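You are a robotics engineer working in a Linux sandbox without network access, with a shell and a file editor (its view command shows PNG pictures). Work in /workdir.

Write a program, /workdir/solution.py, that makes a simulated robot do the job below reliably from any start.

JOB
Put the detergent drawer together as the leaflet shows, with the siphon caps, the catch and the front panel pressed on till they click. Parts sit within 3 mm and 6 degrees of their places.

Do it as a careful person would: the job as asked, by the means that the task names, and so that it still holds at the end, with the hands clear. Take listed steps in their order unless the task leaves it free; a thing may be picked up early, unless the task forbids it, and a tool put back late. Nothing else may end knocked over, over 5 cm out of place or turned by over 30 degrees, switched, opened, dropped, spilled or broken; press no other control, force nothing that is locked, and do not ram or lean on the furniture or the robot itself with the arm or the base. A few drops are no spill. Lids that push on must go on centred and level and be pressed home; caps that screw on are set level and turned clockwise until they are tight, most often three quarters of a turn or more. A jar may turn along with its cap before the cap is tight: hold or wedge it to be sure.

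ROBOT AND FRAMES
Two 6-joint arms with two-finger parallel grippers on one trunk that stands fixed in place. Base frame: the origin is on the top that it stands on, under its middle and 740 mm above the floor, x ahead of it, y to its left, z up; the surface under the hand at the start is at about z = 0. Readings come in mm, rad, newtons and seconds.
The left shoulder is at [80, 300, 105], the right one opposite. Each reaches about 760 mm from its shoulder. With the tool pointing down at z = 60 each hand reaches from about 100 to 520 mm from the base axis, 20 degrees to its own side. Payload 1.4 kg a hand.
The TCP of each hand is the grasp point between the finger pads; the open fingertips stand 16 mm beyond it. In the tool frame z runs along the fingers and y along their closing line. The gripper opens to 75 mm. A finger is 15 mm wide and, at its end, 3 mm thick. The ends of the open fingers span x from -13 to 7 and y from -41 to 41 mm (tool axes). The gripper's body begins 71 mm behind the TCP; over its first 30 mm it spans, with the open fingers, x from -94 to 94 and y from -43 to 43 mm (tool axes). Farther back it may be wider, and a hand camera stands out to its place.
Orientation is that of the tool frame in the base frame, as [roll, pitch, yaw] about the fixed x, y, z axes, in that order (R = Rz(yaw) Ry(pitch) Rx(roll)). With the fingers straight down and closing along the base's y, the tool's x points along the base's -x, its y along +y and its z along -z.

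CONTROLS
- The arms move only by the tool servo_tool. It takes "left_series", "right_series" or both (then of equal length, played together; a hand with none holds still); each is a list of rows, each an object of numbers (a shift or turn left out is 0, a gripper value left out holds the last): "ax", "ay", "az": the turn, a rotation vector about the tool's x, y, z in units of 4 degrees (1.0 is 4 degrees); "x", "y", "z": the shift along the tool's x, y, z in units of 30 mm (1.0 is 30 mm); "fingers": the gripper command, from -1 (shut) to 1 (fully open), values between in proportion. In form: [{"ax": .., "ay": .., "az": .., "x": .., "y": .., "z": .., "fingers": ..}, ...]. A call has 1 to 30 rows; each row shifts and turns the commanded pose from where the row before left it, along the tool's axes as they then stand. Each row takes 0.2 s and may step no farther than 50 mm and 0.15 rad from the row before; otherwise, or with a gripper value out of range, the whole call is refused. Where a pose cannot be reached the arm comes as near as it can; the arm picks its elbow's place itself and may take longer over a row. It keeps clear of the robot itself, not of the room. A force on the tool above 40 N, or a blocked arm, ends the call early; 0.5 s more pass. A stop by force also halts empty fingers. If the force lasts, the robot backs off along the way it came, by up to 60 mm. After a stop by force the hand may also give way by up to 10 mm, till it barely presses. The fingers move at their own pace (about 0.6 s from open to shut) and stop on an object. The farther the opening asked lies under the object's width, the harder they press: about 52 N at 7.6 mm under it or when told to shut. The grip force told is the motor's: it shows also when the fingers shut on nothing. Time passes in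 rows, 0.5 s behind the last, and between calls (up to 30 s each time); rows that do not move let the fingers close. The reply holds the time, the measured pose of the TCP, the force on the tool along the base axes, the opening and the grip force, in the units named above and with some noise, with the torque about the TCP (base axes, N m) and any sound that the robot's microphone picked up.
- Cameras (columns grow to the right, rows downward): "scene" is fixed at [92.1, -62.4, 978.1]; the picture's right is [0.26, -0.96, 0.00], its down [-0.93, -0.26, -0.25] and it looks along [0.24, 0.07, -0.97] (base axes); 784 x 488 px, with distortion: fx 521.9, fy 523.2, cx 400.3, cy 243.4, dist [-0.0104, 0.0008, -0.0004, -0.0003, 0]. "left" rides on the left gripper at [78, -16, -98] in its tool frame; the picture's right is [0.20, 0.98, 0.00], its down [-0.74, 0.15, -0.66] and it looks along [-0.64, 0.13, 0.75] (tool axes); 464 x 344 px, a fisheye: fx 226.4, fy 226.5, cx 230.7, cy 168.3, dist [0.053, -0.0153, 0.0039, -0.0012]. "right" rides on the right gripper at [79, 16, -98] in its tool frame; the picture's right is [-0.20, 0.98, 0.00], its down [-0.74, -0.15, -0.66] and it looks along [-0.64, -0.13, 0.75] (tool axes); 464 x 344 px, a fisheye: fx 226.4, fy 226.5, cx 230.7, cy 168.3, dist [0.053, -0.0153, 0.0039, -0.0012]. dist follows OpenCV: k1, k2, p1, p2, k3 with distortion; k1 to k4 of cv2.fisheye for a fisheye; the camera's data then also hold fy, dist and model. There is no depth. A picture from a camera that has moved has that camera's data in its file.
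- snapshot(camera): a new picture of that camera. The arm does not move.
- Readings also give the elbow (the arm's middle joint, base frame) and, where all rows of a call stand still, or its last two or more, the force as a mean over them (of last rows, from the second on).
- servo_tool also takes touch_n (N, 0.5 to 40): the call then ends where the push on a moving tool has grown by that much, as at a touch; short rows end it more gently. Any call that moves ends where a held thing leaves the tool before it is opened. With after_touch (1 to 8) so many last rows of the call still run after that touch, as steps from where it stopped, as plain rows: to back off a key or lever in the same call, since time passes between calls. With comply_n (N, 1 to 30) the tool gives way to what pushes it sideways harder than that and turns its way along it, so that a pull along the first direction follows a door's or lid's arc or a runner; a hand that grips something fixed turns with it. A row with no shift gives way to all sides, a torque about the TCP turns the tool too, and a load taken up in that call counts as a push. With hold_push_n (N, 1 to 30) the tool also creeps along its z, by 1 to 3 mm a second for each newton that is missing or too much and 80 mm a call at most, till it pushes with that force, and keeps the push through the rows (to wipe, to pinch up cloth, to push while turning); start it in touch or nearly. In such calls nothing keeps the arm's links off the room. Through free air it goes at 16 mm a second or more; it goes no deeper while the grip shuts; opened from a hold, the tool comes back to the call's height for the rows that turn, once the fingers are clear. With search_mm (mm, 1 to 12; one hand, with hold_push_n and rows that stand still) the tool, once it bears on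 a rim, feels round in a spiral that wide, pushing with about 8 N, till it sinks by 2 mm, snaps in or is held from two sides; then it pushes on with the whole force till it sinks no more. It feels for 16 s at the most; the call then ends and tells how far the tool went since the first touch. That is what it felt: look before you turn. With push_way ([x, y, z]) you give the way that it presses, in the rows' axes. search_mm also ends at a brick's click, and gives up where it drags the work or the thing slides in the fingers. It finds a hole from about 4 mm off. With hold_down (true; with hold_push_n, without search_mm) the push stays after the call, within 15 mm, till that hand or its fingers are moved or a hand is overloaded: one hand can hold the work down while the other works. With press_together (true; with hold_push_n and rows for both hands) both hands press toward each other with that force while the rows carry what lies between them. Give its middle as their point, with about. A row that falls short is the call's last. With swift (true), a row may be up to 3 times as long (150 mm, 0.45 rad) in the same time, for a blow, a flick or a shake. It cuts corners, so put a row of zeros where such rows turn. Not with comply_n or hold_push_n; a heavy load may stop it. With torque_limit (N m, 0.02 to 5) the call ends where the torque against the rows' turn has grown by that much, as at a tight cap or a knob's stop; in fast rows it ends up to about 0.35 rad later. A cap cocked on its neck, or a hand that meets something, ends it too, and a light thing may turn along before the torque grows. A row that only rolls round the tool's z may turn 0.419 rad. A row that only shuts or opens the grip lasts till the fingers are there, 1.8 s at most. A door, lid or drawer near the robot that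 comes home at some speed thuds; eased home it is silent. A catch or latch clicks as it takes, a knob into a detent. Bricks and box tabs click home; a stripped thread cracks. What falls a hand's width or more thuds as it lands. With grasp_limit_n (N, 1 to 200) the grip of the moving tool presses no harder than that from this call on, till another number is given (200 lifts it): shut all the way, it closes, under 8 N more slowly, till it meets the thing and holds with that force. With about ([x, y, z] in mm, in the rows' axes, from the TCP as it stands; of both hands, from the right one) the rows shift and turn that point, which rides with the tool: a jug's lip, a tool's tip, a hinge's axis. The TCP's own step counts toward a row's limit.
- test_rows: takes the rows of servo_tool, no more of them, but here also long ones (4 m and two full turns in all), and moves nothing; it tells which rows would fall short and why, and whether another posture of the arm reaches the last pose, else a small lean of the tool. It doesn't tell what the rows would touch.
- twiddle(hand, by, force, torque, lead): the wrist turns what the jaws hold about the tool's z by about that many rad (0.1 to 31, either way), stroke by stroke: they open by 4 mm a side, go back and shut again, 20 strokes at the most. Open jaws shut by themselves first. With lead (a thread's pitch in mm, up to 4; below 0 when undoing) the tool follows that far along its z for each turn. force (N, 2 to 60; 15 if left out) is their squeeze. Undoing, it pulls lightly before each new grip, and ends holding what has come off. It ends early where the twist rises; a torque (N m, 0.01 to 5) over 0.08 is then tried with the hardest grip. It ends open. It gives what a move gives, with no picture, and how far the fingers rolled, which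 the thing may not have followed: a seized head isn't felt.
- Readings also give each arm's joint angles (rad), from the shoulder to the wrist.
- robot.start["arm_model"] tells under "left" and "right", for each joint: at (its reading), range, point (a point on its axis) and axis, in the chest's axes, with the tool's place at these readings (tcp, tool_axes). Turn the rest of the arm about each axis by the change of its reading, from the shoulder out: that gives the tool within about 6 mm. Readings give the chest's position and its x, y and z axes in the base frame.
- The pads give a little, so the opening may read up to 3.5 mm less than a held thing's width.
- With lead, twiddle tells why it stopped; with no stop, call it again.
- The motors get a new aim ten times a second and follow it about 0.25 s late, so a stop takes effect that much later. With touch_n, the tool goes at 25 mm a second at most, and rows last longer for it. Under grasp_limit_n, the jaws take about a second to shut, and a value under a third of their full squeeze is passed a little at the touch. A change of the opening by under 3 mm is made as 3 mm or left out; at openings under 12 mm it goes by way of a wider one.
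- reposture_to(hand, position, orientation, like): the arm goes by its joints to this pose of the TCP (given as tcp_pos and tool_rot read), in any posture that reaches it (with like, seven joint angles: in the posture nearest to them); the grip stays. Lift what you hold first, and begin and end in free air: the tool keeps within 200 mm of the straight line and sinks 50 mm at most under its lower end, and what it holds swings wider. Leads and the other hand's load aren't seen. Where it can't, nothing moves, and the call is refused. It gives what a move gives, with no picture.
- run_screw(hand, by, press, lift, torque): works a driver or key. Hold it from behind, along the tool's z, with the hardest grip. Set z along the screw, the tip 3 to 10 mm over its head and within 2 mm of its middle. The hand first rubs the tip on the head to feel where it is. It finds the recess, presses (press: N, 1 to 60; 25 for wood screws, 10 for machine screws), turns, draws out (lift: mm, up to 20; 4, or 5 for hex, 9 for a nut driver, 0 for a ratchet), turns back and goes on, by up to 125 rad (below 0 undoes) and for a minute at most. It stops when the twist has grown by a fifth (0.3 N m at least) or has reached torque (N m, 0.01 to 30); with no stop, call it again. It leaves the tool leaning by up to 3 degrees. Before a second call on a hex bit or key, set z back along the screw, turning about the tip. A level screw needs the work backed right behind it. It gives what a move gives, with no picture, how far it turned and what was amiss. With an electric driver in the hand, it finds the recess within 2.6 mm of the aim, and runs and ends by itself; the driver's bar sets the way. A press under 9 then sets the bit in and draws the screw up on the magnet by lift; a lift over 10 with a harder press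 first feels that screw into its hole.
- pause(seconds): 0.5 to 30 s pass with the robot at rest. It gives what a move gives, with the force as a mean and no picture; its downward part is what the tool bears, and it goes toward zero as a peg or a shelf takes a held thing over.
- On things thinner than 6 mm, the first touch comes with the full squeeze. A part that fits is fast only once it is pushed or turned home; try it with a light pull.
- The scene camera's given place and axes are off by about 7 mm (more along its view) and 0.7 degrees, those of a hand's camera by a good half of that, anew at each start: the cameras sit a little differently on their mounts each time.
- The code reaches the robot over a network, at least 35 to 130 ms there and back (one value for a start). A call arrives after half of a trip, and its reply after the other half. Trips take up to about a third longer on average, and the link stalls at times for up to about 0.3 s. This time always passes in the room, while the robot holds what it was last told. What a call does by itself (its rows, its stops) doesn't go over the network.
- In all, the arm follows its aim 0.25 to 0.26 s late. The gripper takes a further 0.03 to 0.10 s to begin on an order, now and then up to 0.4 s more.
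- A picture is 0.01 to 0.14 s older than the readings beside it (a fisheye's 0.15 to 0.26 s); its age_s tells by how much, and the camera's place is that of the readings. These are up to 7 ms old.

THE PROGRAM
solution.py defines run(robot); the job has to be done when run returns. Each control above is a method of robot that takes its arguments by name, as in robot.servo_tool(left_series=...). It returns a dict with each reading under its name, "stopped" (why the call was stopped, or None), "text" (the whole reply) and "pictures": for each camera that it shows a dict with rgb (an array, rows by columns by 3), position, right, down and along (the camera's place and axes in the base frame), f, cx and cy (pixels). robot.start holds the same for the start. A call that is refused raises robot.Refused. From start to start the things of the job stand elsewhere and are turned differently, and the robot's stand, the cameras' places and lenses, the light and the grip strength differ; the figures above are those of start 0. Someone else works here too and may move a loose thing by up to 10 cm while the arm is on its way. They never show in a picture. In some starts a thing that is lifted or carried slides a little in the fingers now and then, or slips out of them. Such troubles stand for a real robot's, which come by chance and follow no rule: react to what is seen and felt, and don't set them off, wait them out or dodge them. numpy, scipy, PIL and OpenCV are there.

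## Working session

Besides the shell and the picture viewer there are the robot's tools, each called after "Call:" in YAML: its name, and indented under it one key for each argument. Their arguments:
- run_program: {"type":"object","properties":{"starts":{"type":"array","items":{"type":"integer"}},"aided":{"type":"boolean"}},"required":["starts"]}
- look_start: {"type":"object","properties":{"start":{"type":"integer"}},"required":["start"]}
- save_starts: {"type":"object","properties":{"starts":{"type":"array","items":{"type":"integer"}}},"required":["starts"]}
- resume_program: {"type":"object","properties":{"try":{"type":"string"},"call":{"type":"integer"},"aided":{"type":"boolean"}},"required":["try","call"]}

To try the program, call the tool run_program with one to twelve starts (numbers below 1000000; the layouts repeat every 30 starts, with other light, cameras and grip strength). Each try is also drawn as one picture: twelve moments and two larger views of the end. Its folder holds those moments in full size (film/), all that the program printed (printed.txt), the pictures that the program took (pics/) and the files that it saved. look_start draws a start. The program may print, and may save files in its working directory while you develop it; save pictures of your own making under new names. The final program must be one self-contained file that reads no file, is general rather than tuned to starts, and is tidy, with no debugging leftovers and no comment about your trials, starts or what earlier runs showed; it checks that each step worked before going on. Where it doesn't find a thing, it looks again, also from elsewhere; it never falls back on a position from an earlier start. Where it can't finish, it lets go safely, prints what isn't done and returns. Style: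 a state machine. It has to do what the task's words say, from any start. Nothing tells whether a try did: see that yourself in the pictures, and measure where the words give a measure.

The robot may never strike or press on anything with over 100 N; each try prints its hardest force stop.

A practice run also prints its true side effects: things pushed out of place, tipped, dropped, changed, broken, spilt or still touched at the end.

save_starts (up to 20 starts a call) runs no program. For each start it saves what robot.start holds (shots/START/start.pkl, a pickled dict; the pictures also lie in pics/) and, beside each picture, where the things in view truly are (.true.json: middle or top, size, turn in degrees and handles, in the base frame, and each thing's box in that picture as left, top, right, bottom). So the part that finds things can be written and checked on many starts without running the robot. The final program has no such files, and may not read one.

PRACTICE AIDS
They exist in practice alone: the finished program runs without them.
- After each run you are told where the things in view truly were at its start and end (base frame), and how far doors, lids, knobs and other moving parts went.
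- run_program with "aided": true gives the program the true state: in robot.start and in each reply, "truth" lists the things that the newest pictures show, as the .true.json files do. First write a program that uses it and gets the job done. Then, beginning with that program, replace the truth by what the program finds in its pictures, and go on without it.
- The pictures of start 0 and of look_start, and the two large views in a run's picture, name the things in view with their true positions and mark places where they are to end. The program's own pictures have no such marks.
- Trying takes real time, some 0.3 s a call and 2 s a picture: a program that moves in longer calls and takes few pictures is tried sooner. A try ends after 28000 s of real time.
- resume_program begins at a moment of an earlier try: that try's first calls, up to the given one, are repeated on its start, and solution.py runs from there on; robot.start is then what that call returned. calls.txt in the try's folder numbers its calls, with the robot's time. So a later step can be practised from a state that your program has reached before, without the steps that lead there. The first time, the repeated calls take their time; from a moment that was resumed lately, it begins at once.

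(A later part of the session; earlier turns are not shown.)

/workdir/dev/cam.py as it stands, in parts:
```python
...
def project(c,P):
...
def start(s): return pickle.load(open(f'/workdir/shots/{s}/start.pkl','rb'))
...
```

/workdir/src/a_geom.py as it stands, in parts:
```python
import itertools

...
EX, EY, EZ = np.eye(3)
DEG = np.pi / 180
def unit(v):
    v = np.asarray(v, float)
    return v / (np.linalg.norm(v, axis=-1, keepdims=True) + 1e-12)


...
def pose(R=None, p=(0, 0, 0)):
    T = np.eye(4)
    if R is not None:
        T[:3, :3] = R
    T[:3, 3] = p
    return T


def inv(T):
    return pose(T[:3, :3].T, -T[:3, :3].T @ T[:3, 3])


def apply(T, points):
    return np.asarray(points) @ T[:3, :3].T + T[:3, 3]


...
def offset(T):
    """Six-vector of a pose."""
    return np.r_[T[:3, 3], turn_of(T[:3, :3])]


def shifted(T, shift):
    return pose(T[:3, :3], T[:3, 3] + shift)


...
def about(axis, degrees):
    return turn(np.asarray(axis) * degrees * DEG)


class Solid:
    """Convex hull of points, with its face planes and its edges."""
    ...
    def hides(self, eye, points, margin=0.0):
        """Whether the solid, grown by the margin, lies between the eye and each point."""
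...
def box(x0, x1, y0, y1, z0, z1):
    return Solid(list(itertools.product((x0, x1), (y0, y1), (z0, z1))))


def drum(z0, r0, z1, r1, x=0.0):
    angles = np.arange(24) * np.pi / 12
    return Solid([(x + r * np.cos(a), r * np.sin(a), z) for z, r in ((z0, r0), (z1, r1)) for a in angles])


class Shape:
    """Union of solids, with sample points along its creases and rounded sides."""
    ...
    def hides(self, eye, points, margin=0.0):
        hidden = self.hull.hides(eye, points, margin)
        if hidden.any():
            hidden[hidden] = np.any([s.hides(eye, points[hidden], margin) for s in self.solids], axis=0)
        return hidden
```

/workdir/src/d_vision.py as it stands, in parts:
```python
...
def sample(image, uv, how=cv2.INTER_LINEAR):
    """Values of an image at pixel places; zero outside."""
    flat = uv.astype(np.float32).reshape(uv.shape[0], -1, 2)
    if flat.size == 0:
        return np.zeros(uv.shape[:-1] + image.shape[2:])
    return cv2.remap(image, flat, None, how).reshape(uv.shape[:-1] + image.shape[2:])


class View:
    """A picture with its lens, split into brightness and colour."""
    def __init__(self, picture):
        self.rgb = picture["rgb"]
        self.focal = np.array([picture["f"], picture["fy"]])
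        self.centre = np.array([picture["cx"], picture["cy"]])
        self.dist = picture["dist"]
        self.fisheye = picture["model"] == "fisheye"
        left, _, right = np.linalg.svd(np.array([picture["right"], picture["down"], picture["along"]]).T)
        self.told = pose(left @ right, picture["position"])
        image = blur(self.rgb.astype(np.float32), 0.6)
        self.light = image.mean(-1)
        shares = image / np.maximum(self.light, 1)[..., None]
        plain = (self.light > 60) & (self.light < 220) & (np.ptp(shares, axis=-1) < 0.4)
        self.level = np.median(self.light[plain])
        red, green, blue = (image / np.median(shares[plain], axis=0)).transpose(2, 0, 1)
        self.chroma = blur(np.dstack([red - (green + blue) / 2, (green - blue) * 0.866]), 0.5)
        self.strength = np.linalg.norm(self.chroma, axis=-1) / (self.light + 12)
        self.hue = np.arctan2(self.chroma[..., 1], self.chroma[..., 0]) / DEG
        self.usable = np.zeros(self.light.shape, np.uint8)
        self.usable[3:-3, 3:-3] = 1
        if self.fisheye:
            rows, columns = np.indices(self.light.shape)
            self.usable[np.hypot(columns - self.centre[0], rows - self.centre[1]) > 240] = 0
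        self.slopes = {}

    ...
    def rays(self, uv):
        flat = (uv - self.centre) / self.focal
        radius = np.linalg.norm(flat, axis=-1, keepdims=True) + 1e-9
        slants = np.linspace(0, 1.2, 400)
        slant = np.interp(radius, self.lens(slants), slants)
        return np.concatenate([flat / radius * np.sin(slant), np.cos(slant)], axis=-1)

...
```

View /workdir/view/a.png

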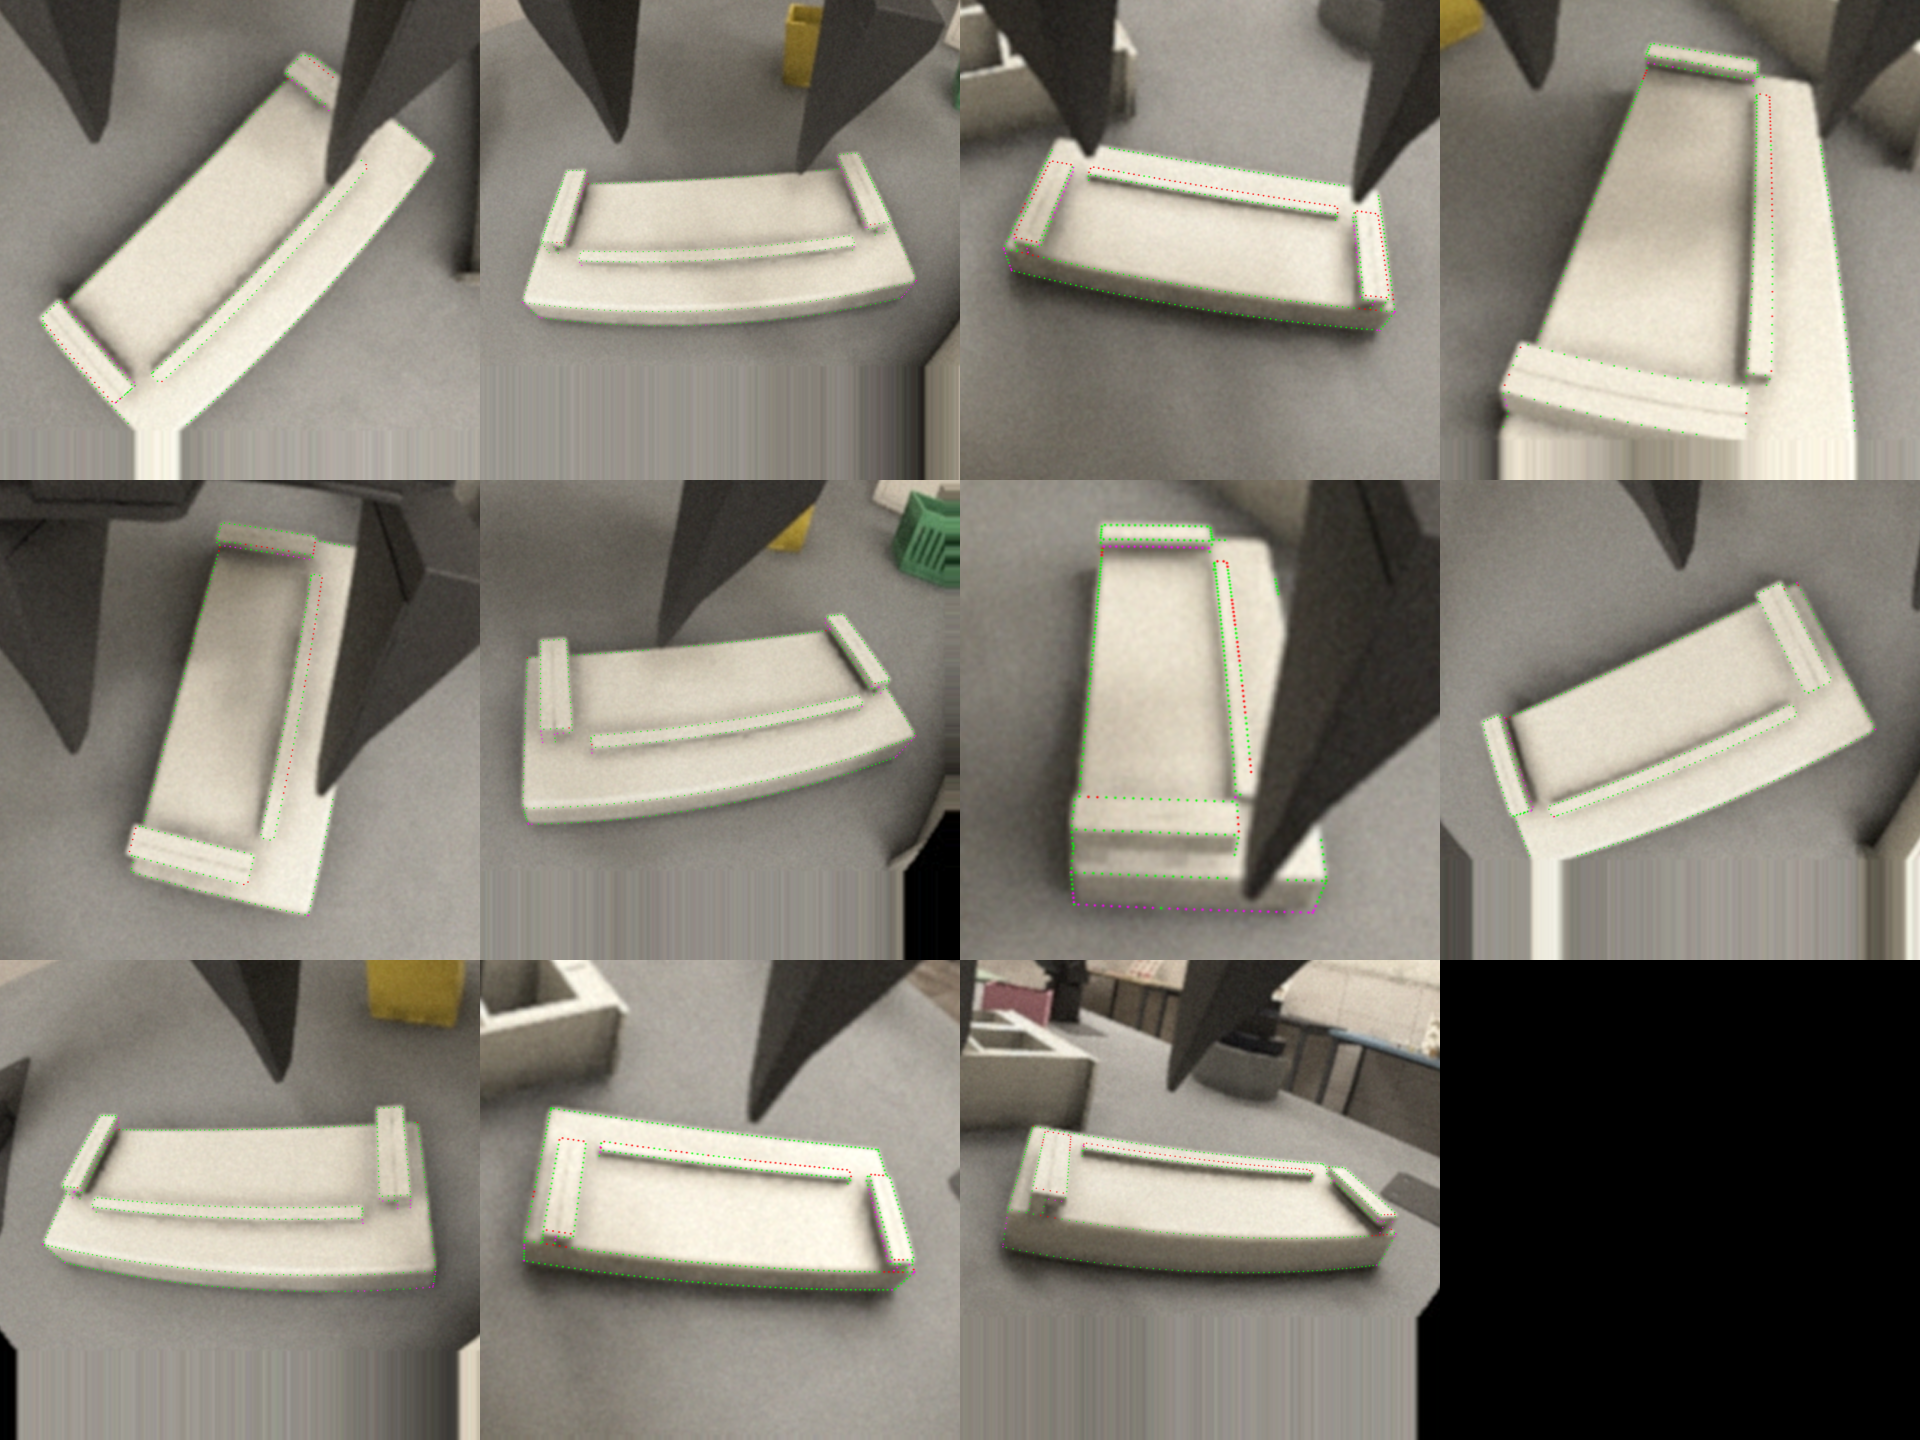

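View /workdir/view/b.png

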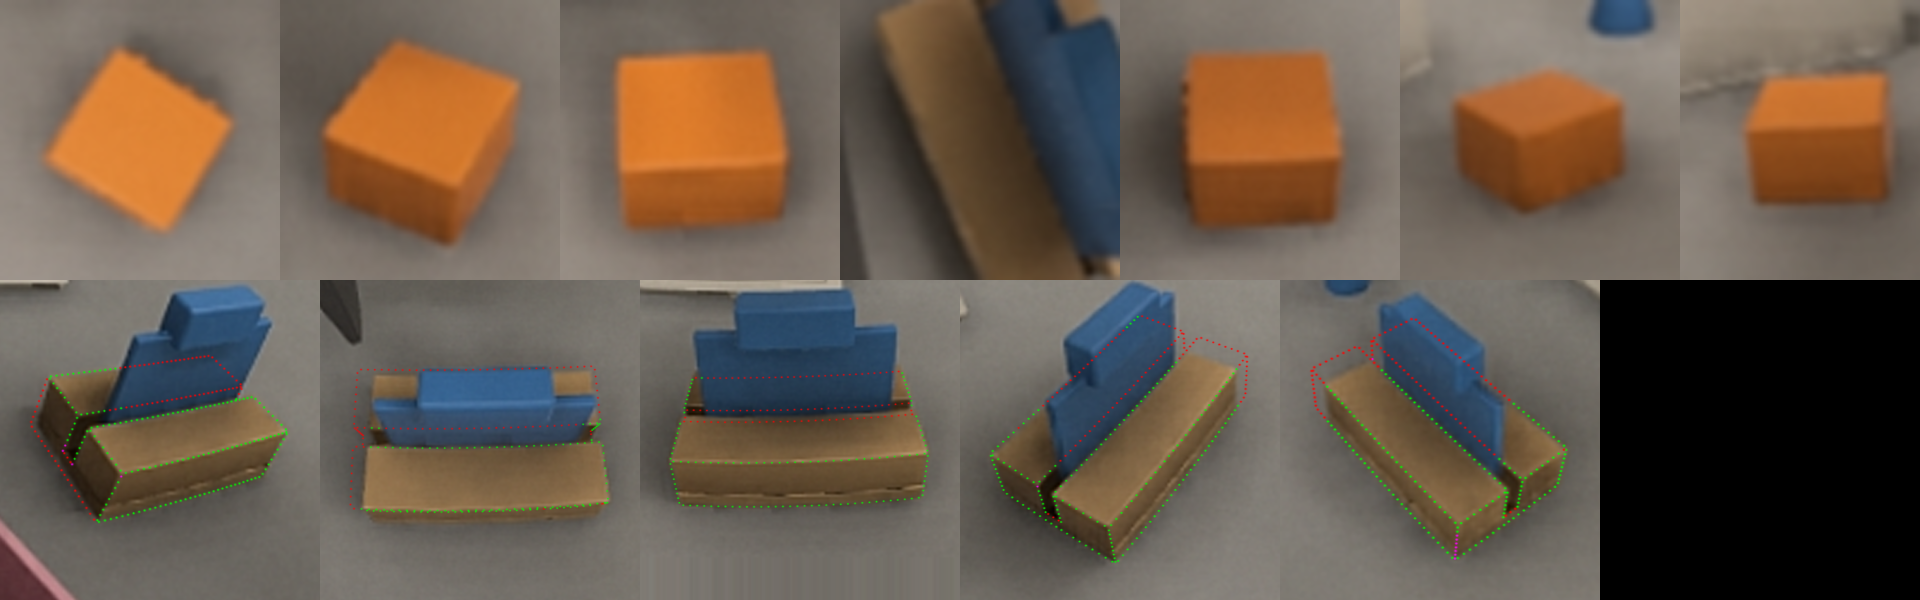

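```bash
cd /workdir; cat > src/b_arm.py <<'E'
# ---------------------------------------------------------------- the arms

HANDS = ("left", "right")
SIDE = {"left": 1, "right": -1}
LOWEST = np.array([-2.58, -1.536, 0.035, -1.536, 0.035, -2.059])
HIGHEST = np.array([3.02, 2.059, 3.054, 1.536, 3.107, 2.059])
SHOULDER, UPPER_ARM, WRIST = 20.0, 264.0, 74.0
FOREARM = np.array([-60.0, 0, 245])
TOOL = np.array([44.5, 0, 165.7])
PARKED = np.array([0, -0.35, 1.25, 1.25, 1.57, 0])


def foot(hand):
    return np.array([60.0, 300 * SIDE[hand], 105])


def rolls(axis, angles):
    """Rotation matrices about one coordinate axis."""
    i, j = (axis + 1) % 3, (axis + 2) % 3
    R = np.zeros(np.shape(angles) + (3, 3))
    R[..., axis, axis] = 1
    R[..., i, i] = R[..., j, j] = np.cos(angles)
    R[..., j, i] = np.sin(angles)
    R[..., i, j] = -R[..., j, i]
    return R


def chain(hand, q):
    """Tool poses for joint angles, with the places of shoulder, elbow, forearm's end and wrist."""
    s = SIDE[hand]
    R = rolls(2, -s * q[..., 0])
    places = [foot(hand) + R[..., 0] * SHOULDER]
    for j, link in ((1, UPPER_ARM * EZ), (2, FOREARM), (3, WRIST * EZ)):
        R = R @ rolls(1, q[..., j])
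        places.append(places[-1] + R @ link)
    T = np.zeros(q.shape[:-1] + (4, 4))
    T[..., :3, :3] = R @ rolls(0, -s * (q[..., 4] - np.pi / 2)) @ rolls(2, -s * q[..., 5])
    T[..., :3, 3] = places[-1] + T[..., :3, :3] @ TOOL
    T[..., 3, 3] = 1
    return T, places


def forward(hand, q):
    return chain(hand, q)[0]


def inverse(hand, T):
    """Joint angles for tool poses; out of range where a pose is too far."""
    s = SIDE[hand]
    wrist = T[..., :3, 3] - T[..., :3, :3] @ TOOL - foot(hand)
    bearing = np.arctan2(wrist[..., 1], wrist[..., 0])
    M = rolls(2, -bearing) @ T[..., :3, :3]
    pitch = np.arctan2(M[..., 0, 2], M[..., 2, 2]) % (2 * np.pi)
    out = np.hypot(wrist[..., 0], wrist[..., 1]) - SHOULDER - WRIST * np.sin(pitch)
    up = wrist[..., 2] - WRIST * np.cos(pitch)
    lower = np.linalg.norm(FOREARM)
    cosine = (out ** 2 + up ** 2 - UPPER_ARM ** 2 - lower ** 2) / (2 * UPPER_ARM * lower)
    bend = np.arccos(np.clip(cosine, -1, 1))
    shoulder = np.arctan2(out, up) - np.arctan2(lower * np.sin(bend), UPPER_ARM + lower * np.cos(bend))
    elbow = np.where(cosine < 0.97, bend + np.arctan2(-FOREARM[0], FOREARM[2]), -1)
    return np.stack([-s * bearing, shoulder, elbow, pitch - shoulder - elbow,
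                     np.pi / 2 + s * np.arcsin(np.clip(M[..., 1, 2], -1, 1)),
                     -s * np.arctan2(M[..., 1, 0], M[..., 1, 1])], -1)


def leeway(q):
    """How far the joints are from their stops."""
    return np.minimum(q - LOWEST, HIGHEST - q).min(-1)


def jacobian(hand, q):
    """Motion of the tool, in its own axes, for each joint."""
    back = inv(forward(hand, q))
    return np.array([offset(back @ T) for T in forward(hand, q + 1e-5 * np.eye(6))]).T / 1e-5


def drawn_mount(hand):
    """The hand camera in the tool frame, as built."""
    s = SIDE[hand]
    left, _, right = np.linalg.svd([[0.203 * s, -0.7386, -0.643], [0.9792, 0.153 * s, 0.1334 * s], [0, -0.6566, 0.7542]])
    return pose(left @ right, [78.6, -16.3 * s, -98.1])


# Corners of one finger: x, distance from its gripping face, z.
FINGER = np.array([(6.5, 0, 16), (-5.4, 0, 16), (6.5, 2.4, 16), (-5.4, 2.4, 16), (-19, 0, 0), (-19, 2.4, 0),
                   (6.5, 7.2, -11.4), (-48, 0, -42), (-48, 8, -42), (6.5, 19, -40), (6.5, 0, -40)])
FINGER_ROOT = np.array([(-48, 0, -42), (-48, 8, -42), (6.5, 19, -40), (6.5, 0, -40),
                        (6.5, 0, -71), (6.5, 23, -71), (-94, 0, -71), (-94, 16, -71)])


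def finger_solids(corners, width):
    return [Solid((corners + EY * width / 2) * [1, side, 1]) for side in (-1, 1)]


@functools.lru_cache(None)
def gripper(width):
    body = [box(-88, 7, -45, 45, -96, -71), drum(-166, 30, -96, 30, -TOOL[0])]
    return Shape(finger_solids(FINGER, width) + finger_solids(FINGER_ROOT, width) + body, 50)


def along_edges(solids, step):
    return np.vstack([np.linspace(a, b, int(np.linalg.norm(b - a) / step) + 2) for s in solids for a, b, _, _ in s.edges])


def thinned(points, step):
    return points[np.unique((points / step).round(), axis=0, return_index=True)[1]]


def tip_points(width):
    """Points on the fingers' ends, which may come close to things."""
    corners = [(6.5, 0, 16), (-5.4, 0, 16), (0.5, 0, 16), (6.5, 0, 8), (-12, 0, 8), (6.5, 0, 0), (-19, 0, 0),
               (6.5, 0, -11), (-27, 0, -11), (6.5, 0, -21), (-34, 0, -21)]
    thickness = [2.4, 2.4, 2.4, 3.8, 2.4, 5.2, 2.4, 7.2, 4, 11.3, 5.3]
    one = np.vstack([corners, corners + np.outer(thickness, EY)]) + EY * width / 2
    return np.vstack([one, one * [1, -1, 1]])


def body_points(hand, width):
    """Points on the rest of the gripper and on its camera."""
    one = np.vstack([FINGER_ROOT, [(-71, 0, -56), (-71, 12, -56), (-21, 14, -41), (-44, 20, -71), (6.5, 15, -30), (-41, 6, -31)]])
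    one = one + EY * width / 2
    plate = list(itertools.product((-88, -57, -25, 7), (-45, -15, 15, 45), (-96, -71)))
    camera = drawn_mount(hand)[:3, 3] + list(itertools.product((-14, 18), (-16, 16), (-20, 14)))
    stalk = np.linspace((0, 0, -105), drawn_mount(hand)[:3, 3] - 7 * EZ, 4)
    return np.vstack([one, one * [1, -1, 1], plate, camera, stalk])


def arm_balls(hand, q):
    """Middles of balls, BALL in radius, that cover the arm from its shoulder to the gripper's body."""
    T, (shoulder, elbow, forearm, wrist) = chain(hand, q)
    links = [(shoulder, elbow, 5), (elbow, forearm, 5), (forearm, wrist, 2), (wrist, wrist + 55 * T[..., :3, 2], 2)]
    motor = wrist + 60 * np.cross(rolls(2, -SIDE[hand] * q[..., 0])[..., 1], unit(forearm - wrist))
    return np.stack([a + (b - a) * (i + 1) / n for a, b, n in links for i in range(n)] + [motor], -2)


BALL = 42.0


E
sed -i 's/^import itertools/import functools\nimport itertools/' src/a_geom.py
cat > dev/s1.py <<'E'
import pickle,sys
for f in('a_geom','b_arm','d_vision'): exec(open(f'/workdir/src/{f}.py').read())
from cam import start
e=[]
for s in range(30):
    d=start(s)
    for h in HANDS:
        T=pose(Rotation.from_euler('xyz',d[h+'_tool_rot']).as_matrix(),d[h+'_tcp_pos']); q=np.delete(d[h+'_joint angles'],2); e.append(np.r_[inverse(h,T)-q,q,T[:3,3]])
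e=np.array(e); print(np.abs(e[:,:6]).max(0).round(4),e[:,6:].min(0).round(2),e[:,6:].max(0).round(2))
h='left'; v=View(start(0)['pictures'][h]); M=drawn_mount(h); T=forward(h,PARKED); print(T.round(2),arm_balls(h,PARKED).round())
uv=np.stack(np.meshgrid(np.arange(464),np.arange(344)),-1).astype(float)
masks={w:(v.usable>0)&~gripper(w).hides(M[:3,3],apply(M,v.rays(uv).reshape(-1,3)*1000),2).reshape(344,464) for w in(0,75)}
im=v.rgb[:,:,::-1].copy(); im[~masks[75],2]=160; cv2.imwrite('/workdir/view/a.png',np.hstack([im,np.dstack([masks[0]*255]*3)])[::-1,::-1].astype(np.uint8))
G=np.array([(x,y,25) for x in range(60,620,30) for y in range(-200,540,30) if np.hypot(x-60,y-300)>110 and np.hypot(x,y)>80],float)
rng=np.random.default_rng(0); Q=rng.uniform([-1.2,-.9,.3,.3,.5,-1.95],[1.2,.8,2.2,1.45,2.6,1.95],(60000,6)); T=forward(h,Q)
P=np.vstack([body_points(h,75),tip_points(75)]); W=P@T[:,:3,:3].transpose(0,2,1)+T[:,None,:3,3]; B=arm_balls(h,Q)[:,4:]
safe=lambda W,r:((W[...,2]-r>150)&((W[...,0]+r<410)|(W[...,2]-r>310))&(W[...,1]-r>-60)&(np.hypot(W[...,0],W[...,1])-r>140)&(W[...,0]>0)&(W[...,1]<640)).all(1)
ok=safe(W,0)&safe(B,42); Q=Q[ok]; C=T[ok]@M; print(len(Q))
for w in(0,75):
    V=[]
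    for q,c in zip(Q,C):
        X=apply(inv(c),G); u=v.project(X); d=np.linalg.norm(X,axis=1); el=(c[2,3]-25)/d; vis=sample(masks[w].astype(np.uint8),u[:,None],cv2.INTER_NEAREST)[:,0]>0
        b=arm_balls(h,q)[:10]-c[:3,3]; b=np.vstack([b,foot(h)-c[:3,3],foot(h)-c[:3,3]-60*EZ]); r=unit(G-c[:3,3]); t=r@b.T; vis&=~((t>0)&((b*b).sum(1)-t*t<50**2)).any(1)
        V.append(vis*(el>.5)*np.minimum(400/d,1.1)*el**.5)
    V=np.array(V); cur=np.zeros(len(G))
    for k in range(3):
        i=np.maximum(V,cur).sum(1).argmax(); cur=np.maximum(cur,V[i]); print(w,Q[i].round(2),C[i][:3,3].round(),C[i][:3,2].round(2),(V[i]>0).mean().round(2),(cur>0).mean().round(2),cur.mean().round(2))
E
cd dev; time python3 s1.py
```

```text
[0.0014 0.0046 0.0032 0.0039 0.0021 0.0021] [-1.030e+00  4.000e-02  1.250e+00  1.330e+00  1.560e+00 -1.020e+00
  1.587e+02 -5.385e+02  1.074e+02] [1.000e-02 4.600e-01 1.790e+00 1.450e+00 1.580e+00 2.000e-02 3.991e+02
 2.950e+02 1.287e+02]
[[ -0.55   0.     0.84 320.34]
 [  0.     1.    -0.   299.87]
 [ -0.84  -0.    -0.55 383.84]
 [  0.     0.     0.     1.  ]] [[ 62. 300. 155.]
 [ 44. 300. 204.]
 [ 26. 300. 254.]
 [  8. 300. 303.]
 [-11. 300. 353.]
 [ 20. 300. 393.]
 [ 51. 300. 433.]
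 [ 82. 300. 473.]
 [113. 300. 512.]
 [144. 300. 552.]
 [175. 300. 532.]
 [206. 300. 512.]
 [229. 300. 497.]
 [252. 300. 482.]
 [239. 300. 562.]]
13752
0 [-0.72 -0.3   1.96  1.28  0.64  1.84] [324. 369. 384.] [ 0.09 -0.27 -0.96] 0.82 0.82 0.58
0 [0.63 0.01 1.4  1.3  1.32 1.45] [223.  13. 371.] [ 0.53  0.17 -0.83] 0.61 0.98 0.81
0 [ 0.46 -0.19  2.01  1.36  2.24 -1.61] [309. 330. 312.] [ 0.04 -0.07 -1.  ] 0.5 1.0 0.9
75 [-0.69 -0.2   1.95  1.14  0.77  1.8 ] [350. 374. 356.] [ 0.07 -0.11 -0.99] 0.73 0.73 0.56
75 [0.63 0.01 1.4  1.3  1.32 1.45] [223.  13. 371.] [ 0.53  0.17 -0.83] 0.63 0.88 0.77
75 [ 0.46 -0.19  2.01  1.36  2.24 -1.61] [309. 330. 312.] [ 0.04 -0.07 -1.  ] 0.48 0.96 0.89
real	0m7.687s
user	0m7.610s
sys	0m0.592s
```

View /workdir/view/a.png

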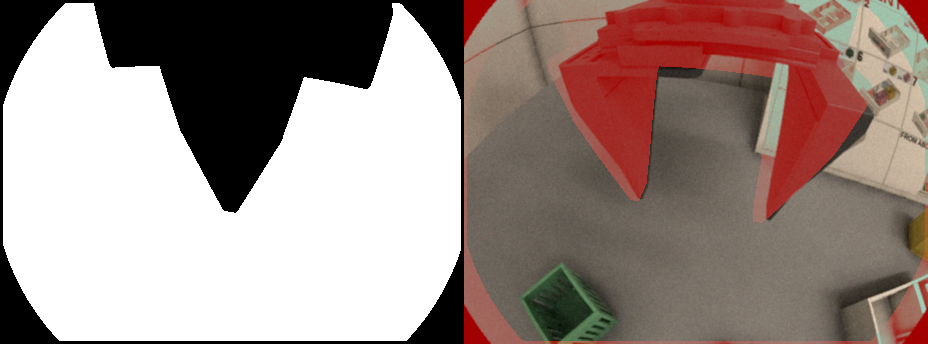

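```bash
cd /workdir; cat > src/c_parts.py <<'E'
# ---------------------------------------------------------------- the parts

# Hue in degrees and strength of each colour; white things have none.
PINK, YELLOW, GREEN, BLUE, ORANGE, BROWN = (-16, 0.27), (48.5, 0.68), (137, 0.33), (-146, 0.6), (26.5, 0.82), (31, 0.4)
RIM = 46.0
FLOOR = 3.0
UPRIGHT = np.eye(3)
HALF_TURN = (0, 180)
ANY_TURN = tuple(range(0, 360, 15))


def drawer_shape():
    walls = [(-72, 72, -120, -116.6), (-65, 65, -116.6, -100.5), (-65, -62.5, -100.5, 120), (62.5, 65, -100.5, 120),
             (-62.5, 62.5, 117.5, 120), (3.5, 10.5, -100.5, 117.5), (10.5, 62.5, -22.5, -4.3), (10.5, 62.5, 57.7, 65.9),
             (-62.5, 3.5, -52.5, -49.4), (-62.5, -55.5, -100.5, -52.5), (-3.5, 3.5, -100.5, -52.5)]
    socket = [(23.1, 25.6, 73.8, 110.5), (47.3, 49.9, 73.8, 110.5), (25.6, 47.3, 73.8, 76.4), (25.6, 47.3, 108, 110.5)]
    guides = [(x, x + 5, y, y + 2.55) for x in (-62.5, -1.5) for y in (-0.3, 7.9, 59.9, 68.2)]
    return Shape([box(*w, 0, RIM) for w in walls + socket + guides] + [box(-62.5, 62.5, -100.5, 117.5, 0, FLOOR)])


def panel_shape():
    hooks = [box(s * x0, s * x1, y0, 10.3, 0, 45.6) for s in (-1, 1) for x0, x1, y0 in ((72.8, 77.7, 0), (66.4, 72.8, 5.6))]
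    return Shape([box(-84.8, 84.8, -18.2, 0, 0, 71.7), box(-59.6, 59.6, 0, 5.1, 46.3, 51.4)] + hooks)


def cup_shape(half, stem):
    x, y = 22.25, half - 2.75
    walls = [(-25, -x, -half, half), (x, 25, -half, half), (-x, x, -half, -y), (-x, x, y, half)]
    solids = [box(*w, 0, 55.8) for w in walls] + [box(-x, x, -y, y, 0, 2.5)]
    return Shape(solids + ([drum(2.5, 4.05, 44.4, 4.05), drum(44.4, 4.05, 46, 2.6)] if stem else []))


def leaflet_shape():
    return Shape([Solid([(x, y, z) for x in (-210, 210) for y, z in ((0, 0), (141, 265), (150, 0))])], 8)


class Kind:
    """A sort of thing. Its frame has its origin under its middle as it stands upright.

    rests: how it may lie on the table; turns: turns about its z that leave it the same;
    pinches: places to grip it, as closing axis, width, and points for the pads' middles.
    """

    def __init__(self, shape, colour, rests=(UPRIGHT,), turns=(0,), pinches=()):
        self.shape, self.colour, self.pinches = shape, colour, pinches
        self.turns = [pose(about(EZ, a)) for a in turns]
        self.rests = [pose(R, np.r_[-(R @ shape.middle)[:2], -(shape.corners @ R[2]).min()]) for R in rests]
        self.surface = thinned(along_edges([shape.hull], 12), 8)


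def grid(*values):
    return list(itertools.product(*values))


def cup_kind(half, colour, stem):
    pinches = [(0, 50, grid([0], [0, 12 - half, half - 12], [53, 48, 42, 28]))]
    if half <= 30:
        pinches.append((1, 2 * half, grid([0, -13, 13], [0], [53, 48, 42, 28])))
    return Kind(cup_shape(half, stem), colour, (UPRIGHT, about(EX, 90), about(EY, 90), about(EX, 180)), HALF_TURN, pinches)


DRAWER = Kind(drawer_shape(), None)
LEAFLET = Kind(leaflet_shape(), None)
STAND = Kind(Shape([box(-38, 38, 3, 22, 0, 20), box(-38, 38, -22, -3, 0, 20), box(-38, 38, -3, 3, 0, 6)]), BROWN, turns=HALF_TURN)
PANEL = Kind(panel_shape(), None, (UPRIGHT, about(EX, 90)), (0,),
             [(1, 18.2, grid([0, -20, 20, -40, 40], [-9.1], [59])), (0, 11.3, grid([-72, 72], [10, 12, 14], [26, 36]))])
CATCH = Kind(Shape([box(-10, 10, -15, 15, 0, 27.2)], 1.5), ORANGE, (UPRIGHT, about(EY, 90), about(EX, 90), about(EX, 180)),
             HALF_TURN, [(0, 20, grid([0], [0, -5, 5], [27, 24, 20, 14, 8, 3])), (1, 30, grid([0, -4, 4], [0], [27, 24, 20, 14, 8, 3]))])
GATE = Kind(Shape([box(-32, 32, -1.8, 1.8, 0, 49.6), box(-17.7, 17.7, -5.6, 5.6, 47.5, 61.8)], 2), BLUE,
            (about(EX, 85.3),), HALF_TURN, [(1, 12, grid([0], [0], [56])), (0, 36, grid([0], [0, -4, -8, 4, 8], [58]))])
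BASKET = cup_kind(23, GREEN, False)
BLEACH = cup_kind(30, YELLOW, True)
SOFTENER = cup_kind(38, PINK, True)
CAP = Kind(Shape([drum(0, 11.3, 13.5, 8.9), drum(13.5, 8.9, 49, 8.9), drum(49, 14.7, 51.9, 14.7), drum(51.9, 7.7, 67, 7.7)], 2),
           BLUE, (UPRIGHT, about(EX, 85.8)), ANY_TURN, [(0, 16, grid([0], [0], [62, 64, 66]))])

# Where the gate stands in its stand.
SLOT = pose(None, (0, 0, 6))


E
cat > src/e_motion.py <<'E'
# ---------------------------------------------------------------- moving an arm

SAG = np.array([-1.5, -2.5, 10, -2.5, -1.5, -1.5]) / 1000
PLAY = np.array([7.5, 25.5, 19.5, 12.5, 12.5, 12.5]) / 1000


def row_between(a, b):
    step = offset(inv(a) @ b) / np.r_[[30] * 3, [4 * DEG] * 3]
    return dict(zip(("x", "y", "z", "ax", "ay", "az"), step.tolist()))


class Drive:
    """Moves an arm along joint paths, leading each joint by the play that its friction gives it."""

    def __init__(self, robot, hand):
        self.robot, self.hand = robot, hand
        self.take(robot.start)
        self.aim = self.q - SAG
        self.way = np.zeros(6)
        self.play = PLAY.copy()
        self.cov = np.array([np.diag([0.02, 0.25 * p]) ** 2 for p in PLAY])
        self.grip = 1.0

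    def take(self, reply):
        self.reply = reply
        R = Rotation.from_euler("xyz", reply[self.hand + "_tool_rot"]).as_matrix()
        self.q = inverse(self.hand, pose(R, reply[self.hand + "_tcp_pos"]))
        self.width = reply[self.hand + "_gripper_width"]

    def send(self, rows, **options):
        """Plays rows; tells whether they all ran."""
        for i in range(0, len(rows), 30):
            self.take(self.robot.servo_tool(**{self.hand + "_series": rows[i:i + 30]}, **options))
            if self.reply["stopped"] or "out of reach" in self.reply["text"] or "would meet" in self.reply["text"]:
                self.forget_aim()
                return False
        return True

    def forget_aim(self):
        self.aim, self.way = self.q - SAG, np.zeros(6)
        self.cov[:, 0, 0] += 0.02 ** 2

    def rows_to(self, aims):
        rows = []
        for aim in aims:
            count = 1
            while True:
                poses = forward(self.hand, np.linspace(self.aim, aim, count + 1))
                steps = np.array([offset(inv(a) @ b) for a, b in zip(poses, poses[1:])])
                excess = max(np.linalg.norm(steps[:, :3], axis=1).max() / 47, np.linalg.norm(steps[:, 3:], axis=1).max() / 0.145)
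                if excess <= 1:
                    break
                count = max(count + 1, int(count * excess))
            rows += [row_between(a, b) for a, b in zip(poses, poses[1:])]
            self.aim = aim
        return rows

    def follow(self, path, width=None, free=True, lead=0.0):
        """Goes through joint angles; free tells that nothing will be touched."""
        start, aims = self.q, []
        for before, q in zip([start, *path], path):
            way = np.where(np.abs(q - before) > 0.0006, np.sign(q - before), self.way)
            if not aims and np.abs(q - before).max() < 0.05 and (way != self.way).any():
                aims.append(before - SAG + way * self.play)
            self.way = way
            aims.append(q - SAG + way * self.play + lead)
        rows = self.rows_to([np.clip(aim, LOWEST + 0.01, HIGHEST - 0.01) for aim in aims]) + [{}]
        if width is not None:
            rows[0]["fingers"] = self.set_grip(width)
        done = self.send(rows)
        if done and free:
            self.learn(np.abs(np.diff([start, *path], axis=0)).sum(0))
        return done

    def learn(self, travel):
        """Corrects the believed aim and the play from where the joints came to rest."""
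        for j in np.flatnonzero(travel > 0.004):
            self.cov[j] += np.diag([0.0008 + 0.006 * min(travel.max(), 1), 0.002 * min(travel.max(), 1)]) ** 2
            slope = np.array([1, self.way[j]])
            gain = self.cov[j] @ slope / (slope @ self.cov[j] @ slope + 0.002 ** 2)
            surprise = self.aim[j] + SAG[j] - self.q[j] - self.way[j] * self.play[j]
            self.aim[j] -= gain[0] * surprise
            self.play[j] = np.clip(self.play[j] + gain[1] * surprise, 0.3 * PLAY[j], 2.5 * PLAY[j])
            self.cov[j] -= np.outer(gain, slope @ self.cov[j])

    def set_grip(self, width):
        self.grip = float(np.clip(width / 37.6 - 1, -1, 1))
        return self.grip

    def fingers(self, width):
        self.send([{"fingers": self.set_grip(width)}, {}])


E
sed -i 's/> 240\] = 0/> 252] = 0/' src/d_vision.py
python3 - <<'E'
import sys; sys.path.insert(0,'/workdir/dev')
from cam import *
for s in range(6):
    p=start(s)['pictures']['left']; m=p['rgb'].max(-1)<3; r,c=np.indices(m.shape); d=np.hypot(c-p['cx'],r-p['cy']); print(d[m&(d>230)].min().round(),end=' ')
E
cat > dev/y1.py <<'E'
import pickle
def run(robot):
    D={h:Drive(robot,h) for h in HANDS}; log=[dict(kind='start',reply=robot.start)]
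    def go(h,*path):
        d=D[h]; q0=d.q; ok=d.follow([np.array(q,float) for q in path]); print(h,ok,((d.q-path[-1])*1000).round(),(d.play*1000).round(),d.reply['time_s'],'' if ok else d.reply['text'][:300])
    def snap(c): r=robot.snapshot(camera=c); log.append(dict(kind=c,reply=r,q={h:D[h].q for h in HANDS}))
    A=[-0.70,-0.25,1.95,1.2,0.7,1.8]; B=[0.63,0,1.4,1.3,1.32,1.45]; C=[0.46,-0.19,2.0,1.36,2.24,-1.6]; P=PARKED+[-.6,0,0,0,0,0]
    for h in HANDS: q=D[h].q; go(h,q*[1,0,1,1,1,1]+[0,-0.25,0,0,0,0],A); snap(h)
    snap('scene')
    for h in HANDS: go(h,B); snap(h); go(h,P)
    pickle.dump(log,open('log.pkl','wb'))
E
cat src/a_geom.py src/b_arm.py src/e_motion.py dev/y1.py > solution.py
```

```text
267.0 268.0 266.0 266.0 267.0 267.0 
```

Call:
run_program:
  starts: [30,38,43,37]
  aided: true

```text
start 30: the program ran to its end; ended at 25 s after 11 calls; force stops 0; side effects: none; picture: runs/009_start30/film.png
truly, at the start (base frame, mm): detergent drawer middle [278.0, 41.0, 23.0], turned -73.0 degrees; softener cup middle [57.0, -114.0, 28.0], turned -145.0 degrees; bleach cup middle [472.0, -24.0, 28.0], turned -19.0 degrees; tablet basket middle [310.0, 374.0, 28.0], turned 64.0 degrees; liquid gate middle [348.0, -260.0, 37.0], turned -90.0 degrees; siphon cap middle [241.0, -213.0, 34.0], turned -108.0 degrees; siphon cap middle [347.0, -171.0, 14.0], turned -56.0 degrees; release catch middle [316.0, -101.0, 14.0], turned -91.0 degrees; drawer front panel middle [234.0, 243.0, 15.0], turned 159.0 degrees; detergent drawer leaflet middle [654.0, 38.0, 133.0], turned -93.0 degrees
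truly, at the end (base frame, mm): detergent drawer middle [278.0, 41.0, 23.0], turned -73.0 degrees; softener cup middle [57.0, -114.0, 28.0], turned -145.0 degrees; bleach cup middle [472.0, -24.0, 28.0], turned -19.0 degrees; tablet basket middle [310.0, 374.0, 28.0], turned 64.0 degrees; liquid gate middle [348.0, -260.0, 37.0], turned -90.0 degrees; siphon cap middle [241.0, -213.0, 34.0], turned -108.0 degrees; siphon cap middle [347.0, -171.0, 14.0], turned -56.0 degrees; release catch middle [316.0, -101.0, 14.0], turned -91.0 degrees; drawer front panel middle [234.0, 243.0, 15.0], turned 159.0 degrees
left True [ -3. -30.  -8.  14.  15. -13.] [ 7. 23. 20. 13. 13. 13.] 5.6 
right True [ -5. -28. -11.  21.  14. -17.] [ 7. 23. 20. 13. 13. 13.] 11.4 
left True [-23.  21. -27.   8. -47. -11.] [12. 15. 11. 11. 26. 10.] 14.9 
left True [-20. -18.  27.  -6.   5.  13.] [ 8. 10. 13.  9. 25. 11.] 18.3 
right True [-26.  16. -26.  10. -48. -13.] [13. 17. 11. 10. 26.  9.] 21.7 
right True [-35.   5. -12.  11.  -4.   4.] [ 6. 18. 10. 13. 27. 10.] 25.1

start 38: the program ran to its end; ended at 25 s after 11 calls; force stops 0; side effects: none; picture: runs/009_start38/film.png
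truly, at the start (base frame, mm): detergent drawer middle [357.0, -302.0, 23.0], turned -101.0 degrees; softener cup middle [140.0, -440.0, 28.0], turned 176.0 degrees; bleach cup middle [347.0, -146.0, 28.0], turned -99.0 degrees; tablet basket middle [546.0, -98.0, 28.0], turned -49.0 degrees; liquid gate middle [398.0, -610.0, 37.0], turned -90.0 degrees; siphon cap middle [201.0, -534.0, 14.0], turned -88.0 degrees; siphon cap middle [473.0, -448.0, 34.0], turned -80.0 degrees; release catch middle [292.0, -443.0, 14.0], turned -114.0 degrees; drawer front panel middle [197.0, -90.0, 15.0], turned 135.0 degrees
truly, at the end (base frame, mm): detergent drawer middle [357.0, -302.0, 23.0], turned -101.0 degrees; softener cup middle [140.0, -440.0, 28.0], turned 176.0 degrees; bleach cup middle [347.0, -146.0, 28.0], turned -99.0 degrees; tablet basket middle [546.0, -98.0, 28.0], turned -49.0 degrees; liquid gate middle [398.0, -610.0, 37.0], turned -90.0 degrees; siphon cap middle [201.0, -534.0, 14.0], turned -88.0 degrees; siphon cap middle [473.0, -448.0, 34.0], turned -80.0 degrees; release catch middle [292.0, -443.0, 14.0], turned -114.0 degrees; drawer front panel middle [197.0, -90.0, 15.0], turned 135.0 degrees
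left True [ -3. -32.  -4.  14.  13. -12.] [ 7. 23. 20. 13. 13. 13.] 5.6 
right True [  3. -19.   2.   4.  11.  -8.] [ 7. 24. 19. 13. 13. 13.] 11.2 
left True [-35.  16. -16.  -0. -54. -19.] [15. 16. 14. 13. 28.  8.] 14.8 
left True [-33.  -3. -11.  17.  -1.   2.] [ 8. 15. 13. 17. 28.  8.] 18.2 
right True [-12.  16. -34.  14. -26.   4.] [ 8. 17.  8.  9. 20. 14.] 21.4 
right True [-24.  -4.   6.   4. -13.   7.] [ 2. 16.  8. 10. 21. 15.] 24.8

start 43: the program ran to its end; ended at 24 s after 11 calls; force stops 0; side effects: none; picture: runs/009_start43/film.png
truly, at the start (base frame, mm): detergent drawer middle [375.0, -26.0, 23.0], turned 83.0 degrees; softener cup middle [566.0, -292.0, 28.0], turned -127.0 degrees; bleach cup middle [384.0, 314.0, 28.0], turned -145.0 degrees; tablet basket middle [104.0, 98.0, 28.0], turned 94.0 degrees; liquid gate middle [398.0, -310.0, 37.0], turned -90.0 degrees; siphon cap middle [172.0, -248.0, 14.0], turned -101.0 degrees; siphon cap middle [489.0, -183.0, 34.0], turned -125.0 degrees; release catch middle [411.0, -154.0, 10.0], turned 55.0 degrees; drawer front panel middle [304.0, 112.0, 15.0], turned -5.0 degrees; detergent drawer leaflet middle [670.0, 112.0, 133.0], turned -86.0 degrees
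truly, at the end (base frame, mm): detergent drawer middle [375.0, -26.0, 23.0], turned 83.0 degrees; softener cup middle [566.0, -292.0, 28.0], turned -127.0 degrees; tablet basket middle [104.0, 98.0, 28.0], turned 94.0 degrees; liquid gate middle [398.0, -310.0, 37.0], turned -90.0 degrees; siphon cap middle [172.0, -248.0, 14.0], turned -101.0 degrees; siphon cap middle [489.0, -183.0, 34.0], turned -125.0 degrees; release catch middle [411.0, -154.0, 10.0], turned 55.0 degrees; drawer front panel middle [304.0, 112.0, 15.0], turned -5.0 degrees
left True [ -7. -27.  -3.  16.  13. -11.] [ 7. 23. 20. 13. 13. 13.] 5.6 
right True [  2. -15.  -0.   6.  13.  -1.] [ 8. 24. 20. 13. 13. 13.] 11.2 
left True [-22.  -0.   2.  -1. -41. -17.] [12. 23. 20. 13. 24.  8.] 14.6 
left True [ 13.  -1. -16.   0.  33.  29.] [15. 23. 19. 13. 21. 11.] 17.9 
right True [-13.   4.   7. -13. -23.  -4.] [10. 23. 22. 16. 19. 11.] 21.1 
right True [-30.  -8. -27.  10. -20.  -1.] [ 4. 21. 19. 18. 21. 11.] 24.4

start 37: the program ran to its end; ended at 25 s after 11 calls; force stops 0; side effects: none; picture: runs/009_start37/film.png
truly, at the start (base frame, mm): detergent drawer middle [338.0, 124.0, 23.0], turned -115.0 degrees; softener cup middle [529.0, -113.0, 28.0], turned -17.0 degrees; bleach cup middle [483.0, 324.0, 28.0], turned 125.0 degrees; tablet basket middle [388.0, 293.0, 28.0], turned -85.0 degrees; liquid gate middle [398.0, -210.0, 37.0], turned -90.0 degrees; siphon cap middle [333.0, -92.0, 34.0], turned -82.0 degrees; siphon cap middle [457.0, -117.0, 34.0], turned -82.0 degrees; release catch middle [402.0, -60.0, 10.0], turned -46.0 degrees; drawer front panel middle [219.0, 373.0, 15.0], turned -30.0 degrees; detergent drawer leaflet middle [689.0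, 29.0, 133.0], turned -89.0 degrees
truly, at the end (base frame, mm): detergent drawer middle [338.0, 124.0, 23.0], turned -115.0 degrees; softener cup middle [529.0, -113.0, 28.0], turned -17.0 degrees; bleach cup middle [483.0, 324.0, 28.0], turned 125.0 degrees; tablet basket middle [388.0, 293.0, 28.0], turned -85.0 degrees; liquid gate middle [398.0, -210.0, 37.0], turned -90.0 degrees; siphon cap middle [333.0, -92.0, 34.0], turned -82.0 degrees; siphon cap middle [457.0, -117.0, 34.0], turned -82.0 degrees; release catch middle [402.0, -60.0, 10.0], turned -46.0 degrees; drawer front panel middle [219.0, 373.0, 15.0], turned -30.0 degrees
left True [  1. -28.  -6.   9.  14.  -4.] [ 8. 23. 20. 13. 13. 13.] 5.6 
right True [ -2. -20.  -7.  10.  17.  -9.] [ 7. 24. 20. 13. 13. 13.] 11.2 
left True [-21.  18. -19.   2. -41. -13.] [12. 16. 13. 12. 24.  9.] 14.6 
left True [-11.   5. -20.  15.  12.   8.] [10. 17. 11. 16. 23. 10.] 17.9 
right True [-12.  11. -21.   9. -31.  -1.] [10. 20. 13. 10. 22. 12.] 21.3 
right True [-32. -17.  12.  -2. -20.   4.] [ 3. 15. 14. 10. 23. 13.] 24.5
```

```bash
ls /workdir/runs
```

```text
002_start1
004_start17
005_start17
006_start25
007_start27
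008_start1
009_start30
009_start37
009_start38
009_start43
```

```bash
cd /workdir; sed -i 's/> 252\] = 0/> 261] = 0/' src/d_vision.py; head -c 600 runs/009_start30/calls.txt; cat > dev/y2.py <<'E'
import pickle
def run(robot):
    D={h:Drive(robot,h) for h in HANDS}; log=[]; rng=np.random.default_rng(1)
    Drive.learn=lambda s,t:None
    def rec(d,tag): log.append(dict(tag=tag,h=d.hand,aim=d.aim.copy(),q=d.q,way=d.way.copy(),reply=d.reply))
    for h in HANDS: d=D[h]; rec(d,'start'); d.follow([d.q*[1,0,1,1,1,1]+[0,-0.25,0,0,0,0],PARKED]); rec(d,'free')
    h='left'; d=D[h]; P=np.vstack([body_points(h,75),tip_points(75)]); n=0
    def safe(Q):
        T=forward(h,Q); W=P@T[:,:3,:3].transpose(0,2,1)+T[:,None,:3,3]
        return ((W[...,2]>100)&((W[...,0]<500)|(W[...,2]>310))&(W[...,1]>0)&(W[...,1]<620)&(W[...,0]>200)&(W[...,0]<680)).all()
    while n<26:
        q=np.clip(d.q+rng.normal(size=6)*[.3,.4,.4,.5,.5,1],[-.8,-.3,.6,0,.6,-1.9],[.8,1.1,2.1,1.45,2.5,1.9])
        if np.abs(q-d.q).min()>.06 and safe(np.linspace(d.q,q,12)) and (n%3==0 or forward(h,q)[2,3]<200): d.follow([q]); rec(d,'free'); n+=1
    d.follow([PARKED+[-.6,0,0,0,0,0]],0); rec(d,'free')
    down=np.diag([-1.,1,-1])
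    for R,p in((about(EZ,45)@down,[300,540,16]),(about(EZ,20)@about(EY,-30)@down,[470,520,17]),(about(EZ,45)@about(EX,30)@down,[330,520,17])):
        T=pose(R,p); at=lambda z:inverse(h,shifted(T,[0,0,z]))
        d.follow([at(70)+[0,-.2,0,0,0,0],at(60)]); d.follow([at(z) for z in(45,30,20)]); rec(d,'free')
        for z in(5,-10,-20,-30): d.follow([(d.aim+SAG-d.way*d.play+at(z))/2,at(z)][1:]) if z==5 else d.send(d.rows_to([at(z)-SAG+d.way*d.play])+[{},{}]); rec(d,'press'); print(z,forward(h,d.q)[:3,3].round(1),d.reply['left_contact_force'],d.reply['left_moment'],d.reply['stopped'])
        d.follow([at(60)]); rec(d,'free')
    d.follow([at(z) for z in(45,30,20)]); rec(d,'free')
    for f in(8,20,30):
        d.send([{}]*8,hold_push_n=f,push_way=(-R[2]).tolist()); rec(d,'hold'); print(d.reply['text'])
    d.send([{}]*3); rec(d,'after'); print(d.reply['text'])
    pickle.dump(log,open('log.pkl','wb'))
E
cat src/a_geom.py src/b_arm.py src/e_motion.py dev/y2.py > solution.py
```

```text
1 5.6 s servo_tool
2 5.8 s snapshot
3 11.4 s servo_tool
4 11.5 s snapshot
5 11.7 s snapshot
6 14.9 s servo_tool
7 15.1 s snapshot
8 18.3 s servo_tool
9 21.7 s servo_tool
10 21.8 s snapshot
11 25.1 s servo_tool
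```

Call:
run_program:
  starts: [30,60]
  aided: true

```text
start 30: the simulator could not run this start; take another

start 60: the simulator could not run this start; take another
```

```bash
cat /workdir/runs/010_start30/printed.txt | cut -c1-420
```

```text
(no output)
```

```bash
cd /workdir; ls runs runs/010* 2>&1 | head -30; cat runs/010*/calls.txt 2>/dev/null | head; ps aux --sort=-%cpu | head -5; cat > /tmp/chk.py <<'E'
for f in('a_geom','b_arm'): exec(open(f'/workdir/src/{f}.py').read())
P=np.vstack([body_points('left',75),tip_points(75)]); W=apply(forward('left',PARKED),P); print(W.min(0).round(),W.max(0).round())
E
timeout 20 python3 /tmp/chk.py
```

```text
runs:
002_start1
004_start17
005_start17
006_start25
007_start27
008_start1
009_start30
009_start37
009_start38
009_start43
010_start30
010_start60

runs/010_start30:
pics
printed.txt
solution.py

runs/010_start60:
pics
printed.txt
solution.py
USER       PID %CPU %MEM    VSZ   RSS TTY      STAT START   TIME COMMAND
root         1  0.1  0.3  64884 12968 ?        S<Ll 09:35   1:01 /process_api --firecracker-init --addr 0.0.0.0:2024 --max-ws-buffer-size 32768 --block-local-connections --log-vsock-port 5002 --control-vsock-port 5001 --listen-vsock-port 2024 --tcp-readiness-only --auth-required
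root      1777  0.0  0.0      0     0 ?        I    10:15   0:01 [kworker/0:1-virtio_vsock]
root      1793  0.0  0.0      0     0 ?        I    10:22   0:01 [kworker/1:0-virtio_vsock]
[169. 239. 349.] [337. 360. 510.]
```

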